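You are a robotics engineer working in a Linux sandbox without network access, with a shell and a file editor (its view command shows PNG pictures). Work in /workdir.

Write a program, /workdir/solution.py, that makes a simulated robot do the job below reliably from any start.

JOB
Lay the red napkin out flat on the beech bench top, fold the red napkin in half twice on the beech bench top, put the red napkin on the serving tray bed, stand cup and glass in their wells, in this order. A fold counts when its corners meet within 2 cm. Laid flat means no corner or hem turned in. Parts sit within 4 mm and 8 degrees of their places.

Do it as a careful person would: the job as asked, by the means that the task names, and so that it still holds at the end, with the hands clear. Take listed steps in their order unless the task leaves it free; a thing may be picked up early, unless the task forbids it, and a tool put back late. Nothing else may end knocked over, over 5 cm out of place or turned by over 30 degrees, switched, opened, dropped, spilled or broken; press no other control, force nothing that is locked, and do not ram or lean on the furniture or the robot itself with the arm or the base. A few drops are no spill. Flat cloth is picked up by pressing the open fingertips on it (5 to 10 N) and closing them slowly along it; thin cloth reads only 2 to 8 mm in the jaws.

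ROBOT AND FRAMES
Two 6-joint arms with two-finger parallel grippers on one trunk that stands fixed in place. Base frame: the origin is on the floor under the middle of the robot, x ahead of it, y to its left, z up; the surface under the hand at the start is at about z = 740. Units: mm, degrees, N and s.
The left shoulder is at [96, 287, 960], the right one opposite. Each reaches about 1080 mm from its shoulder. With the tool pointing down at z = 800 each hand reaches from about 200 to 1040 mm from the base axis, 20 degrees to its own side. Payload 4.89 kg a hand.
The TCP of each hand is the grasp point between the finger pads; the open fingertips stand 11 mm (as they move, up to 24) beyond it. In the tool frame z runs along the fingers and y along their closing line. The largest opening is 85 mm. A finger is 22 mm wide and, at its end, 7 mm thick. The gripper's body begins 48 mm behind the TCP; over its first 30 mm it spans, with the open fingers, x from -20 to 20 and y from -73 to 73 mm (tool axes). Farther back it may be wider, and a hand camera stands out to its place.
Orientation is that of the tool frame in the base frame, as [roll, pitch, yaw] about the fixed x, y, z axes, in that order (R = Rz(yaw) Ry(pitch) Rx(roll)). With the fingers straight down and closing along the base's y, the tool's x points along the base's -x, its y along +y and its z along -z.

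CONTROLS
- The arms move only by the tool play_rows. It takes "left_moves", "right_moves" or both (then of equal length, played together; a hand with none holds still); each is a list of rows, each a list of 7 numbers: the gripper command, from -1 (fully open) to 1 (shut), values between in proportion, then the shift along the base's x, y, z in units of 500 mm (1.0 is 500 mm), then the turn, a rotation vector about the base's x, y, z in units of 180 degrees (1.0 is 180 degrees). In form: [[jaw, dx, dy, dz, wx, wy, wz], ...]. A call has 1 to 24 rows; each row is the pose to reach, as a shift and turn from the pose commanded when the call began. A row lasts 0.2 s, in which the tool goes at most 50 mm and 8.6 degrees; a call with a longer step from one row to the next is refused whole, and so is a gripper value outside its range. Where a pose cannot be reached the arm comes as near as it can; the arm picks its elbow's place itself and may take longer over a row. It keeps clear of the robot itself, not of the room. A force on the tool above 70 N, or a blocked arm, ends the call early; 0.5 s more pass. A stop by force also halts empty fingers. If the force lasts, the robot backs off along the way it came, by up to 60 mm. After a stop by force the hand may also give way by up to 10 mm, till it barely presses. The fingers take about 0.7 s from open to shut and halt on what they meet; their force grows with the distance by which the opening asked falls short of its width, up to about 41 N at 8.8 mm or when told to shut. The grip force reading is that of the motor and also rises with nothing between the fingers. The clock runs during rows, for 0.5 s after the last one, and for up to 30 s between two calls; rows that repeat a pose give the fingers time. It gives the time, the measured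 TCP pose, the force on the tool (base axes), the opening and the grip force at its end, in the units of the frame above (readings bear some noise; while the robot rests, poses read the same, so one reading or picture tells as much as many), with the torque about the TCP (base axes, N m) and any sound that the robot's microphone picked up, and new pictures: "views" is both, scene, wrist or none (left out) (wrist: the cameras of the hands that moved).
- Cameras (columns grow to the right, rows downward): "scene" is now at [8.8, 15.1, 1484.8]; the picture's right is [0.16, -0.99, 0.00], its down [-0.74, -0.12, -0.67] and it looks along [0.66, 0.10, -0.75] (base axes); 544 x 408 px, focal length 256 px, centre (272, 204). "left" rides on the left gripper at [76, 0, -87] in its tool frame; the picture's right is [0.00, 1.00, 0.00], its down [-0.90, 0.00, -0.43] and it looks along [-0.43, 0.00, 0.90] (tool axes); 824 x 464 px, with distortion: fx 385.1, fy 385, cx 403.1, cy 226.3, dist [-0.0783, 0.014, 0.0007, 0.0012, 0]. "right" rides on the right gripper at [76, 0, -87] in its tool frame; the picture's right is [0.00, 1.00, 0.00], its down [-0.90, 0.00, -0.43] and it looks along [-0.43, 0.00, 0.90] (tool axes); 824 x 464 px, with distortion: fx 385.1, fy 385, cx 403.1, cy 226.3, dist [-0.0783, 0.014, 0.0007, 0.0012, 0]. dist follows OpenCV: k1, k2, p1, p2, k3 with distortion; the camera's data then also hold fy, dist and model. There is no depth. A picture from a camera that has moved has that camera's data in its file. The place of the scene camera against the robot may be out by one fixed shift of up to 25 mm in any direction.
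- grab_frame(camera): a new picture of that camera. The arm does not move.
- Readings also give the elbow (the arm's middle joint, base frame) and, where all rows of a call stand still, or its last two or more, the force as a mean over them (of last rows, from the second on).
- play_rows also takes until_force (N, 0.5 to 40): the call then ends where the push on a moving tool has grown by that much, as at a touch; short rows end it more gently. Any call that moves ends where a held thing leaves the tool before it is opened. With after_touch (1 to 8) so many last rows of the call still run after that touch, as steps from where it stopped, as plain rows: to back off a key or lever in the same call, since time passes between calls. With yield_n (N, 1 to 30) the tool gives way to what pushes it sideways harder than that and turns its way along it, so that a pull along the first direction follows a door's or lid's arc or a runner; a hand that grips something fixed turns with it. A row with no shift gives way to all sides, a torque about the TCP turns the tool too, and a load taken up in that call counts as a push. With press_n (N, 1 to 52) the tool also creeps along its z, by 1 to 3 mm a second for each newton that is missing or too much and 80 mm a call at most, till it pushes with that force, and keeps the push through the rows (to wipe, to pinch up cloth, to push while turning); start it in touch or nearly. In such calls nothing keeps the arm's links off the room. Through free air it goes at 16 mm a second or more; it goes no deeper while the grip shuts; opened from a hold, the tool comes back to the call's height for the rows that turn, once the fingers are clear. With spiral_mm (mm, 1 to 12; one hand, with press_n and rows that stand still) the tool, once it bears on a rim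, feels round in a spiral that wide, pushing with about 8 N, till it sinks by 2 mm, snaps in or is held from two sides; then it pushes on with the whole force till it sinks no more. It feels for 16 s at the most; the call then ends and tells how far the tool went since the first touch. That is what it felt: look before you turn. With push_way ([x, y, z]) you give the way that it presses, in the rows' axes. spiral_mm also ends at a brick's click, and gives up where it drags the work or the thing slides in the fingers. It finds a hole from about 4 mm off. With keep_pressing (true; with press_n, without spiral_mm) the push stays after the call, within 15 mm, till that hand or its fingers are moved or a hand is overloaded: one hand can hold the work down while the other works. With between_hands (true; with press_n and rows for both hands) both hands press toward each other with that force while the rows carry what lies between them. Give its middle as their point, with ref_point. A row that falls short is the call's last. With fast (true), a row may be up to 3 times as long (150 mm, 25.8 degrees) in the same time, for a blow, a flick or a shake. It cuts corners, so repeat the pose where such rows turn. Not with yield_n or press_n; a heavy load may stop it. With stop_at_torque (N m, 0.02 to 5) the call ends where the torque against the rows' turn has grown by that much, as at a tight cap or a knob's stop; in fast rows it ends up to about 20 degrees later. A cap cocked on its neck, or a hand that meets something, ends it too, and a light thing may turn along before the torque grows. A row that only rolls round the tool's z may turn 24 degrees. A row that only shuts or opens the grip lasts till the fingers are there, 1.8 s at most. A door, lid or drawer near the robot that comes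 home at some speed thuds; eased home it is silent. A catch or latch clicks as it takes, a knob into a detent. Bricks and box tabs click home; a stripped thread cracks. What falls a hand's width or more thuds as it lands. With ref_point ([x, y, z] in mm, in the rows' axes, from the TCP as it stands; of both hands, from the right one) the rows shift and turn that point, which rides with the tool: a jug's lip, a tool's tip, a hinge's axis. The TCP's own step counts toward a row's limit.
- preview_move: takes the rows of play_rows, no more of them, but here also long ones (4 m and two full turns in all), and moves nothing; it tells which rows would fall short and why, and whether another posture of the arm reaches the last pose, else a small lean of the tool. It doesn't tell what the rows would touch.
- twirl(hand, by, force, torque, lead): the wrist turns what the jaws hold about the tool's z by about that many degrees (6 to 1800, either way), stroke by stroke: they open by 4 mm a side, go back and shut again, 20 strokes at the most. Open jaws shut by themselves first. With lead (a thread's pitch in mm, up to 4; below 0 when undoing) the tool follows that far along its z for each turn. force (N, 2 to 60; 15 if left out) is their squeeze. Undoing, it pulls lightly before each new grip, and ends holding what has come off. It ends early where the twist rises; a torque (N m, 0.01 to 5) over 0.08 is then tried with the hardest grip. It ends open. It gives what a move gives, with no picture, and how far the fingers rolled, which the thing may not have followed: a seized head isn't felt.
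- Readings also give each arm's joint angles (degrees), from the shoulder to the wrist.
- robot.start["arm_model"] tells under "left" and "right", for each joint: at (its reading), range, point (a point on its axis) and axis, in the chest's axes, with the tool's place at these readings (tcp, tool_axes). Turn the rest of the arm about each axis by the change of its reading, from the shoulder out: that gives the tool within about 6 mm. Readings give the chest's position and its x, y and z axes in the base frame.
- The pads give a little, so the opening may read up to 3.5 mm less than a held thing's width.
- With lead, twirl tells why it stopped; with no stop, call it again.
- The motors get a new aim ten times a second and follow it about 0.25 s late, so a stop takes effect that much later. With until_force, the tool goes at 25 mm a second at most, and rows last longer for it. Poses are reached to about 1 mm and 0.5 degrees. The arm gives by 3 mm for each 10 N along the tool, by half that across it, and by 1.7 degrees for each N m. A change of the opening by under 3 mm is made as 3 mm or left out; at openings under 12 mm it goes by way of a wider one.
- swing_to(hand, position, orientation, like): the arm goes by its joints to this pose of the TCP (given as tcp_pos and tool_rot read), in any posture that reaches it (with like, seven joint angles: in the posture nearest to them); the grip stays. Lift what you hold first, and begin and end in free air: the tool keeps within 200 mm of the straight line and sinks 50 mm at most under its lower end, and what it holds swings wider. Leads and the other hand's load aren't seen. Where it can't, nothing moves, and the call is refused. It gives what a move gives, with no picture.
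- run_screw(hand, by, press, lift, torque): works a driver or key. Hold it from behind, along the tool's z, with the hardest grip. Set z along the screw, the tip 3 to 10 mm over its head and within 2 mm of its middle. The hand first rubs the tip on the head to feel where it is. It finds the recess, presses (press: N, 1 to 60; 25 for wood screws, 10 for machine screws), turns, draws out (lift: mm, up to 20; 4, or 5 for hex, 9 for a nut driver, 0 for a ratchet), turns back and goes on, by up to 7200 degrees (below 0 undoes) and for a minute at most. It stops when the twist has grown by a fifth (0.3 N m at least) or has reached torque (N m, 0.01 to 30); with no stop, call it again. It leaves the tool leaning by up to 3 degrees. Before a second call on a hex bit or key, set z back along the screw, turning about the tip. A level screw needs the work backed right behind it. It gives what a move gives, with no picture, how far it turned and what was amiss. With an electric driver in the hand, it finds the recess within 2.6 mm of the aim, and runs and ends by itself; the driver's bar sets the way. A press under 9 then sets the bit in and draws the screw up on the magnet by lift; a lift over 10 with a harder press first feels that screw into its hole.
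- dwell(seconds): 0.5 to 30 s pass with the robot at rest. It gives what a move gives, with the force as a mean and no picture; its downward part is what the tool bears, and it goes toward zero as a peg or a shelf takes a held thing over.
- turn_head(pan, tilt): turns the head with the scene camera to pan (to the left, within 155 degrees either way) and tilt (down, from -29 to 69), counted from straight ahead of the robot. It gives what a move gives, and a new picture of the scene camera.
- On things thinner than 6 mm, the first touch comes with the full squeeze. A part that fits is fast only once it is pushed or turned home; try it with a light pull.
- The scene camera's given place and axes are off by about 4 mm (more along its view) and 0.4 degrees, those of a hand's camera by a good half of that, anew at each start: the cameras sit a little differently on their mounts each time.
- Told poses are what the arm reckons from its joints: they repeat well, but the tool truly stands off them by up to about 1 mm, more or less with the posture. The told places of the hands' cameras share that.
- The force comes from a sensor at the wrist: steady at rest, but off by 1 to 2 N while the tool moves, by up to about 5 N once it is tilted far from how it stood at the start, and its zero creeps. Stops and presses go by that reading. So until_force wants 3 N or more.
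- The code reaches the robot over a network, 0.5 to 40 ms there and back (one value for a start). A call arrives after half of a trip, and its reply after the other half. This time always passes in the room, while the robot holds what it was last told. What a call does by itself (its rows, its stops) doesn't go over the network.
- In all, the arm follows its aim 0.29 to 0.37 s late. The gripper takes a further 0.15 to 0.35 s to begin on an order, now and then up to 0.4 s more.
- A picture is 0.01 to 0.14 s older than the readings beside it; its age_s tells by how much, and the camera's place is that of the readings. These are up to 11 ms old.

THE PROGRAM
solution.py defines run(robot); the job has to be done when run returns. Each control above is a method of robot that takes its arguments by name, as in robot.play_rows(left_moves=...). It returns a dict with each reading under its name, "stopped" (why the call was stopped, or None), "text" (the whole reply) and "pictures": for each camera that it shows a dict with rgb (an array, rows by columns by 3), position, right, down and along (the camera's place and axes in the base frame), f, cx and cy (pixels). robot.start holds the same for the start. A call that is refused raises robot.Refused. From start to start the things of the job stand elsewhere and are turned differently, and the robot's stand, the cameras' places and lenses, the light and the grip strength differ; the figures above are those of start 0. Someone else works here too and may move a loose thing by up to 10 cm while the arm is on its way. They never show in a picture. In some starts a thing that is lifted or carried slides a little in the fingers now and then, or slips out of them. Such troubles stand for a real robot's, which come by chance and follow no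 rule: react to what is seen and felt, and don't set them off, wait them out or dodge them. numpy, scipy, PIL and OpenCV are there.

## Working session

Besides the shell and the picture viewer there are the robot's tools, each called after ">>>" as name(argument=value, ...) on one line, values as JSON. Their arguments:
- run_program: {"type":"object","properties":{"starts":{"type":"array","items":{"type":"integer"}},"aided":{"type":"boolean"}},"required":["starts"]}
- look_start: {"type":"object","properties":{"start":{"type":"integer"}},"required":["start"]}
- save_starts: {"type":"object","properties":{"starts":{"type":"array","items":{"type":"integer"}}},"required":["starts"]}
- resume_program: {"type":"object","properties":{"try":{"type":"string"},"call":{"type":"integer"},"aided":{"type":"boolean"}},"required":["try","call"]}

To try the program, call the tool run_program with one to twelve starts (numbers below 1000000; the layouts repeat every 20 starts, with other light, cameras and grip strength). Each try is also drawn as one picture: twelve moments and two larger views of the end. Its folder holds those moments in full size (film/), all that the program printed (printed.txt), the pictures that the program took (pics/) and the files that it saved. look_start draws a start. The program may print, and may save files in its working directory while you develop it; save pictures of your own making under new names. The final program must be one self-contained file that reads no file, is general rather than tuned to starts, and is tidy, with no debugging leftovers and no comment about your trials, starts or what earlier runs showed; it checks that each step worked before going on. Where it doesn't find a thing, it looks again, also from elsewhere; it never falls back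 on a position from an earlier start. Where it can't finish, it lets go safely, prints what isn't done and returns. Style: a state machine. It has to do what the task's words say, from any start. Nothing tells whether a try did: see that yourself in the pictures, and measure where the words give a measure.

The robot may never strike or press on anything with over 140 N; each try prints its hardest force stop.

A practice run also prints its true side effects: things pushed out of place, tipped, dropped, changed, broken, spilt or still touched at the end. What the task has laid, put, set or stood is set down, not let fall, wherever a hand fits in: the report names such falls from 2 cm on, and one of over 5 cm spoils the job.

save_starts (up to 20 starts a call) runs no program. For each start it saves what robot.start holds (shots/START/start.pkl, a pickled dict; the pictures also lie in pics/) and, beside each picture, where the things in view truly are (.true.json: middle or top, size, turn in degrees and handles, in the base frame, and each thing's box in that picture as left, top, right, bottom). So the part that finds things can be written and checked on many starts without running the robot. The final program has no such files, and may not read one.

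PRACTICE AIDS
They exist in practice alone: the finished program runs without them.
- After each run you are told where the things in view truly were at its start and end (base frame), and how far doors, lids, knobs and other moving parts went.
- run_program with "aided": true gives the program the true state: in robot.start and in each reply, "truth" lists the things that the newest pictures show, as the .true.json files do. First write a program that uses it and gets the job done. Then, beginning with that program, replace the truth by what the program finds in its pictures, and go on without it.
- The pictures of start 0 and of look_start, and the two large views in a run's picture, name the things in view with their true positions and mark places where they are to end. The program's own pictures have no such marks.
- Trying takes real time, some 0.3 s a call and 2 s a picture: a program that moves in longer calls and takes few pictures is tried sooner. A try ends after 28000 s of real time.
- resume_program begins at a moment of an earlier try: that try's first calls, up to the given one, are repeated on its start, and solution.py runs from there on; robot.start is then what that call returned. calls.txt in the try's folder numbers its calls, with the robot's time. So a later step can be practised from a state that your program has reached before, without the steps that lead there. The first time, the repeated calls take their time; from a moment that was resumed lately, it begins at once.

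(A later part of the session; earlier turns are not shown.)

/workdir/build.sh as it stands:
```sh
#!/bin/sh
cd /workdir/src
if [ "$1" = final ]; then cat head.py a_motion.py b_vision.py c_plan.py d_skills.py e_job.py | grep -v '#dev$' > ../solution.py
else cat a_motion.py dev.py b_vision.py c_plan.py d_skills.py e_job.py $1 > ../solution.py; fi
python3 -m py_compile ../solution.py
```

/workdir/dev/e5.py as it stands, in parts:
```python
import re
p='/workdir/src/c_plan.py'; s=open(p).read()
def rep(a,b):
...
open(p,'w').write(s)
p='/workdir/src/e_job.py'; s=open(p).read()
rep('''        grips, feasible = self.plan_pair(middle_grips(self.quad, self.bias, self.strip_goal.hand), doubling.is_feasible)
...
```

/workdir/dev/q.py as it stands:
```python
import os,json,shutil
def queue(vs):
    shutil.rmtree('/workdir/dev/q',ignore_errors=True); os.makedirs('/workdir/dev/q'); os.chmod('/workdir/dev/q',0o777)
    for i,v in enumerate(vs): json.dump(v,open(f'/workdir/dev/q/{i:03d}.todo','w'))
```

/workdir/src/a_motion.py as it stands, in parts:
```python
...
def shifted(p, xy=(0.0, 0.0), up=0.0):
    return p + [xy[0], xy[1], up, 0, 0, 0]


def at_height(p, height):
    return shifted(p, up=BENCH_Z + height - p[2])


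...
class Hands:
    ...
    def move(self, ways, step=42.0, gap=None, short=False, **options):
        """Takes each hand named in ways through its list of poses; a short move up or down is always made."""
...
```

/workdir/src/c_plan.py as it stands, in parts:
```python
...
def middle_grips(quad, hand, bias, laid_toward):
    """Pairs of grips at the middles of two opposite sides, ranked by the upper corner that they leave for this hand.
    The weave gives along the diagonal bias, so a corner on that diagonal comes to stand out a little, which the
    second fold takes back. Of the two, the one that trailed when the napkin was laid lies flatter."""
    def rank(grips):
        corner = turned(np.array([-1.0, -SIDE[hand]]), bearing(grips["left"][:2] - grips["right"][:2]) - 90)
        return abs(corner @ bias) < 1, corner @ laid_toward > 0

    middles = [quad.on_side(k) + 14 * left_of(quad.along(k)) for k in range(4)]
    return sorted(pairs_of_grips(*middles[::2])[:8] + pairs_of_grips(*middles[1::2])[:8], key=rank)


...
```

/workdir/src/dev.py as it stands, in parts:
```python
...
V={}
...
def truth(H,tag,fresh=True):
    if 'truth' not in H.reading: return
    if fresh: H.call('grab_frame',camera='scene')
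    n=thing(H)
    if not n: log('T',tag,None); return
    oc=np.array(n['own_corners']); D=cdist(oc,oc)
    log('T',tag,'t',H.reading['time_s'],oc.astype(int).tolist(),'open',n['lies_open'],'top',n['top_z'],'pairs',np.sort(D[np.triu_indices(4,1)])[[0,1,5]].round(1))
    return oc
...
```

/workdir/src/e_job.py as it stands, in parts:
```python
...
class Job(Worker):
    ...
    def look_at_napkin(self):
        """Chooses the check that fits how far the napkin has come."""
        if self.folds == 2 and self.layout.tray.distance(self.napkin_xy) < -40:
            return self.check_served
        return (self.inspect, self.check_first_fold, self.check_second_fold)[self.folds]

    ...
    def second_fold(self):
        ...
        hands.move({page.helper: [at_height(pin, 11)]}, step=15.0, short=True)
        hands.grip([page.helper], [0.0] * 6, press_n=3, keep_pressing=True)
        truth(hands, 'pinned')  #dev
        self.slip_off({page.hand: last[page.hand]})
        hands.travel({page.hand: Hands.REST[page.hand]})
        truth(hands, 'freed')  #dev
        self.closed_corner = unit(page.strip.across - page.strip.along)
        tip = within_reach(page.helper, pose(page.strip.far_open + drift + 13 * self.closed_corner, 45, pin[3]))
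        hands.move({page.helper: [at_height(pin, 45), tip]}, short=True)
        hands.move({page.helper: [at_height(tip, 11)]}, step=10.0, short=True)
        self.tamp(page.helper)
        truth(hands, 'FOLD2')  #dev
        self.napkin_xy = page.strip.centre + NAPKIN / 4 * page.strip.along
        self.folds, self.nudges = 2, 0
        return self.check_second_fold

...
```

```bash
cd /workdir; sed -n 1,53p src/d_skills.py; sed -n 130,215p src/d_skills.py
```

```text
# ------------------------------------------------------------------ skills

class Worker:
    """What the robot can do with its eyes and hands; each skill checks its result or raises a Setback."""

    def __init__(self, robot):
        self.hands = Hands(robot)
        self.cup, self.glass = Cup(), Glass()
        self.layout = self.napkin_xy = self.page = None
        self.laid_toward, self.doubted, self.misses = np.zeros(2), False, 0

    # --- looking

    def view(self, xy, height, hands=HANDS[::-1]):
        """A picture of xy from this height, taken by the free hand that gets most easily straight over it."""
        poses, options = self.hands.poses(), []
        stances = [(0, 0, 12), (0, 0, 0), (0, 0, 24), (12, 0, 0), (24, 0, -12), (36, 0, -24),
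                   (0, 20, 12), (0, -20, 12), (12, 30, 0), (12, -30, 0)]
        for h in (h for h in hands if not self.hands.holding[h]):
            for yaw, (ahead, aside, back) in itertools.product(np.arange(-180, 180, 30), stances):
                over = xy - height * turned(np.tan(np.radians([ahead, aside])), yaw)
                p = nearest_yaw(h, looking_down(over, height, yaw, back), prefer=poses[h][3])
                if Arm(h, p).is_possible() and (not self.hands.holding[other(h)] or room_beside(h, p, poses) > 25):
                    cost = (norm(p[:3] - poses[h][:3]) + 5 * abs(p[3] - poses[h][3]) + 400 * hands.index(h)
                            + 20 * abs(back + ahead - 12) + 50 * np.hypot(ahead, aside))
                    options.append((cost, h, p))
        for clear, (_, h, p) in itertools.product((0.8, 0.0), sorted(options, key=lambda option: option[0])[:30]):
            goals = {h: p}
            if not self.hands.holding[other(h)] and norm(poses[other(h)][:2] - xy) < clear * height:
                goals[other(h)] = Hands.REST[other(h)]
            if self.hands.route(goals) is not None:
                self.hands.travel(goals)
                return self.hands.picture(h)
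        raise Setback("no place to look from")

    def see_napkin(self, height=430.0, cell=1.5, level=2.0):
        """The napkin's whole outline, from as many pictures as that takes."""
        aim = centre = self.napkin_xy
        pictures = []
        for _ in range(5):
            pictures.append(self.view(aim, height))
            cloth = Cloth(pictures, self.layout.bench, Grid.around(centre, 380, 3.0))
            centre, unseen = cloth.centre, cloth.unseen_edge()
            if len(unseen) < 3:
                self.napkin_xy = centre
                low, high = cloth.outline.min(0) - 60, cloth.outline.max(0) + 60
                return Cloth(pictures, self.layout.bench, Grid(low, high, cell), level)
            aim = unseen[np.argmin(cdist(unseen, unseen).sum(1))]
            aim = aim + 40 * unit(aim - centre)
        raise Setback("the napkin's outline was not seen all round")

    def carry_way(self, hand, vessel, goal, napkin):
        """Points from the vessel to the goal that keep on the bench, clear of the other vessel and,
        unless it lies on the tray and there is no way round, of the napkin."""
        neighbour = self.cup if vessel is self.glass else self.glass
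        off_cloth = napkin.grid.depth(~napkin.mask, border=False)

        def rooms(xy):
            reach = np.linalg.norm(xy - Arm.base_of(hand)[:2], axis=-1)
            return np.array([np.minimum(self.layout.bench.depth(xy) - 45, Arm.walls[1] - 195 - xy[..., 1]),
                             reach - 300, 880 - reach,
                             np.linalg.norm(xy - neighbour.xy, axis=-1) - 115,
                             napkin.grid.sample(off_cloth, xy, outside=999) - 65])

        least = np.minimum(rooms(np.array([vessel.xy, goal])).min(1) - 3, 0)
        for count in (5, 4)[:1 + int(self.layout.tray.distance(napkin.centre) < 0)]:
            way = way_between(vessel.xy, goal, lambda xy: (rooms(xy) >= least[:, None, None])[:count].all(0))
            if way is not None and np.linalg.norm(np.diff(way, axis=0), axis=1).sum() < norm(goal - vessel.xy) + 300:
                return way
        return None

    def parking_way(self, hand, vessel, napkin):
        """A way for the left hand to a free spot off the workplace, or for the right hand to hand it over."""
        layout, workplace = self.layout, self.layout.workplace()
        neighbour = self.cup if vessel is self.glass else self.glass
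        spots = layout.bench.grid(30.0).points().reshape(-1, 2)
        free = ((layout.bench.depth(spots) > 50) & (spots[:, 1] < Arm.walls[1] - 195)
                & (layout.tray.distance(spots) > 70) & (np.linalg.norm(spots - neighbour.xy, axis=1) > 135)
                & (cdist(spots, napkin.outline).min(1) > 90) & (self.page.room(spots, vessel.height) > 62))
        for h in {hand, "left"}:
            free &= np.abs(np.linalg.norm(spots - Arm.base_of(h)[:2], axis=1) - 575) < 225
        cost = np.linalg.norm(spots - vessel.xy, axis=1)
        if hand == "left":
            bed, well = layout.tray.at(Tray.BED), layout.tray.at(vessel.well)
            to_well = np.linspace(spots, well, 12)
            cost = (np.linalg.norm(spots - well, axis=1)
                    + 2 * np.maximum(190 - np.linalg.norm(to_well - bed, axis=-1), 0).max(0)
                    + 3 * np.maximum(300 - cdist(spots, np.linspace(workplace, bed, 12)).min(1), 0)
                    + 4 * np.maximum(500 - np.linalg.norm(spots - workplace, axis=1), 0)
                    + 4 * np.maximum(workplace[1] + 380 - spots[:, 1], 0))
        if norm(vessel.xy - Arm.base_of(hand)[:2]) > 850 or not self.vessel_grips(hand, vessel):
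            return None
        spots = (spot for spot in spots[free][np.argsort(cost[free])] if all(
            Arm(h, pose(spot + (0, 15), z, 0)).is_possible() for h in {hand, "left"} for z in (15, 70, 130)))
        ways = (self.carry_way(hand, vessel, spot, napkin) for spot in itertools.islice(spots, 12))
        return next((way for way in ways if way is not None), None)

    def move_vessel(self, hand, vessel, way, floor):
        """Carries the vessel, just clear of what is under it, and sets it down on the floor at the way's end."""
        hands, goal = self.hands, way[-1]
        grip = next((p for p in self.vessel_grips(hand, vessel)
                     if hands.route({hand: shifted(p, up=55)}) is not None), None)
        if grip is None:
            raise Setback(f"no grip on the {vessel.name}")
        hands.travel({hand: shifted(grip, up=55)})
        seen = vessel.trace(hands.picture(hand), vessel.xy, strict=False)
        if seen is None or norm(seen - vessel.xy) > 8:
            raise Setback(f"the {vessel.name} has moved")
        if hands.move({hand: [grip]}, step=5.0, until_force=8):
            raise Setback(f"the fingers met the {vessel.name} too early")
        hands.grip([hand], [2 * vessel.radius + 10] * 2 + [2 * vessel.radius - 7] * 4)
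        show(hands, 'gripped ' + vessel.name)  #dev
        if abs(hands.gap(hand) - 2 * vessel.radius) > 5.5:
            raise Setback(f"the {vessel.name} was not gripped")
        hands.holding[hand] = vessel
        standing = height_of(grip) - vessel.floor
        tray = self.layout.tray
        ground = (Tray.HEIGHT + 12) * (tray.distance(way) < 160)
        heights = standing + 10 + ndimage.maximum_filter1d(ground, 3)
        swing = Arm(hand, pose(goal, 0, 0)).azimuth - Arm(hand, grip).azimuth
        swing = np.clip(grip[3], *grip[3] + swing + np.array([-25, 25])) - grip[3]
        poses = [pose(xy, z, grip[3] + swing * t) for xy, z, t in zip(way, heights, np.linspace(0, 1, len(way)))]
        stride = max(1, int(24 / np.linalg.norm(np.diff(way, axis=0), axis=1).max()))
        hands.move({hand: poses[:-1:stride] + poses[-1:]}, step=25.0)
        vessel.xy = goal
        self.set_down(hand, at_height(poses[-1], standing + floor), feel=floor > 0)
        vessel.floor = floor

    def set_down(self, hand, goal, feel=False):
        """Lowers a held vessel until it bears; if that is too early, it feels for the well."""
        hands, vessel = self.hands, self.hands.holding[hand]
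        carrying = hands.force(hand)[2]
        for _ in range(4):
            touched = hands.move({hand: [shifted(goal, up=-4)]}, step=2.5, short=True, until_force=4)
            show(hands, f'touched {touched} {hands.pose(hand)[2] - goal[2]:.1f} carrying {carrying}')  #dev
            if not touched or hands.pose(hand)[2] < goal[2] + 1 or hands.force(hand)[2] > carrying + 2.5:
                break
```

```bash
cd /workdir; grep -n "def sweep" -A26 src/d_skills.py; grep -n "def single_grips" -A14 src/d_skills.py; cat > dev/tn.py <<'E'
import json,glob,numpy as np,re
for d in sorted(glob.glob('/workdir/runs/111_start*')):
    print(d[-4:], len(open(d+'/calls.txt').read().split('\n')))
E
head -5 runs/111_start3016/calls.txt | cut -c1-200; for s in 2005 2004 2012 2001; do grep -E "relay side" runs/110_start$s/log.txt; done
```

```text
298:    def sweep(self, corner, outward):
299-        """Brushes outward over a corner, clear of flat cloth, and presses its tip down."""
300-        for h, grip in self.single_grips(corner - 10 * outward, outward):
301-            last = at_height(grip, 9 + 0.2 * norm(grip[4:]))
302-            first = shifted(last, -30 * outward)
303-            if self.hands.route({h: at_height(first, 30)}) is not None:
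304-                self.hands.travel({h: at_height(first, 30)}, gap=0.0)
305-                self.hands.move({h: [first, last, shifted(last, up=-5)]}, step=11.0)
306-                self.tamp(h)
307-                return
308-
309-    def tamp(self, hand):
310-        self.hands.grip([hand], [0.0] * 5, press_n=8)
311-        self.hands.move({hand: [at_height(self.hands.pose(hand), 40)]}, step=20.0, short=True)
312-
313-    def stretch(self, width):
314-        """Draws the hands apart to this distance, or until the cloth between them is taut."""
315-        hands, poses = self.hands, self.hands.poses()
316-        apart = poses["left"][:2] - poses["right"][:2]
317-        spread = unit(apart) * np.clip(width - norm(apart), 0, 130) / 2
318-        if norm(spread) > 1:
319-            hands.move({h: [within_reach(h, shifted(poses[h], SIDE[h] * spread))] for h in HANDS},
320-                       step=3.0, until_force=3.5)
321-            show(hands, f'stretched from {norm(apart):.0f} to {norm(hands.pose("left")[:2] - hands.pose("right")[:2]):.0f}')  #dev
322-
323-    def lay(self, plan, taut=None):
324-        """Lifts the held cloth till it hangs, draws it out to the width taut and lays it down."""
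255:    def single_grips(xy, closing):
256-        """Hands, with their grips, whose jaws close along this direction at xy; the easiest first."""
257-        grips = [(h, grip_at(h, xy, bearing(closing) + turn)) for h in HANDS for turn in (90, -90)]
258-        return sorted(((h, p) for h, p in grips if p is not None), key=lambda grip: (
259-            abs(Arm(*grip).roll) + 5 * norm(grip[1][4:]) + norm(xy - Arm.base_of(grip[0])[:2])))
260-
261-    def press(self, grips, opening, level=0.0, expected=None, force=4.0):
262-        """Sets the fingertips on the cloth and tells at what height they bear on it."""
263-        hands = self.hands
264-        hands.travel({**Hands.REST, **{h: at_height(p, HOVER) for h, p in grips.items()}}, gap=opening)
265-        self.confirm(list(grips)[-1], expected)
266-        hands.move({h: [at_height(p, level + 4 - 8 * (opening / OPEN) ** 2)] for h, p in grips.items()},
267-                   step=25.0, short=True)
268-        hands.grip(grips, [opening] * 7, press_n=force)
269-        return np.mean([height_of(hands.pose(h)) for h in grips])
1 1.9 s play_rows
2 1.9 s grab_frame
3 1.9 s grab_frame
4 3.8 s play_rows
5 3.8 s grab_frame
relay side 1 [ 15.4 -13.7  28.5  60.9] [596. -36.] -180.0
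relay side 1 [ 22.2 -12.8  36.1  22.9] [634.   2.] -180.0
relay side 1 [ 40.3 -11.2  30.7  26.4] [ 596. -120.] -180.0
relay side 1 [ 20.8 -11.3  30.   35.8] [ 602. -124.] -165.0
```

```bash
cd /workdir/dev; cat > e6.py <<'E'
def rep(a,b):
    global s
    assert s.count(a)==1,(a,s.count(a)); s=s.replace(a,b)
p='/workdir/src/c_plan.py'; s=open(p).read()
rep('corner @ laid_toward > 0','corner @ laid_toward < 0')
rep('the one that trailed when the napkin was laid lies flatter','the one that led when the napkin was laid lies flatter')
open(p,'w').write(s)
p='/workdir/src/e_job.py'; s=open(p).read()
rep('''        hands.move({page.helper: [at_height(pin, 45), tip]}, short=True)
        hands.move({page.helper: [at_height(tip, 11)]}, step=10.0, short=True)
''','''        inside = shifted(tip, 27 * self.closed_corner)
        hands.move({page.helper: [at_height(pin, 45), inside]}, short=True)
        hands.move({page.helper: [at_height(inside, V.get('brush', 11) + 2), at_height(tip, V.get('brush', 11))]}, step=10.0, short=True)
        truth(hands, 'brushed')  #dev
''')
open(p,'w').write(s)
from q import queue
b={'recall':1,'limit':325,'stop':'check_second_fold'}
queue([{**b,'brush':o} for o in (6,9)*6])
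E
python3 e6.py; cd ..; ./build.sh; grep -n "^def pose" -A8 src/a_motion.py; grep -n "^def at_height" -A6 src/a_motion.py
```

```text
63:def pose(xy, height, yaw, lean=(0.0, 0.0)):
64-    """A hand's pose: where the shut fingertips are (height over the bench), the way its
65-    camera faces (the jaws close across it), and the degrees the fingertips swing along x and y."""
66-    return np.array([xy[0], xy[1], BENCH_Z + height, yaw, lean[0], lean[1]], float)
67-
68-
69-def shifted(p, xy=(0.0, 0.0), up=0.0):
70-    return p + [xy[0], xy[1], up, 0, 0, 0]
71-
73:def at_height(p, height):
74-    return shifted(p, up=BENCH_Z + height - p[2])
75-
76-
77-def height_of(p):
78-    return p[2] - BENCH_Z
79-
```

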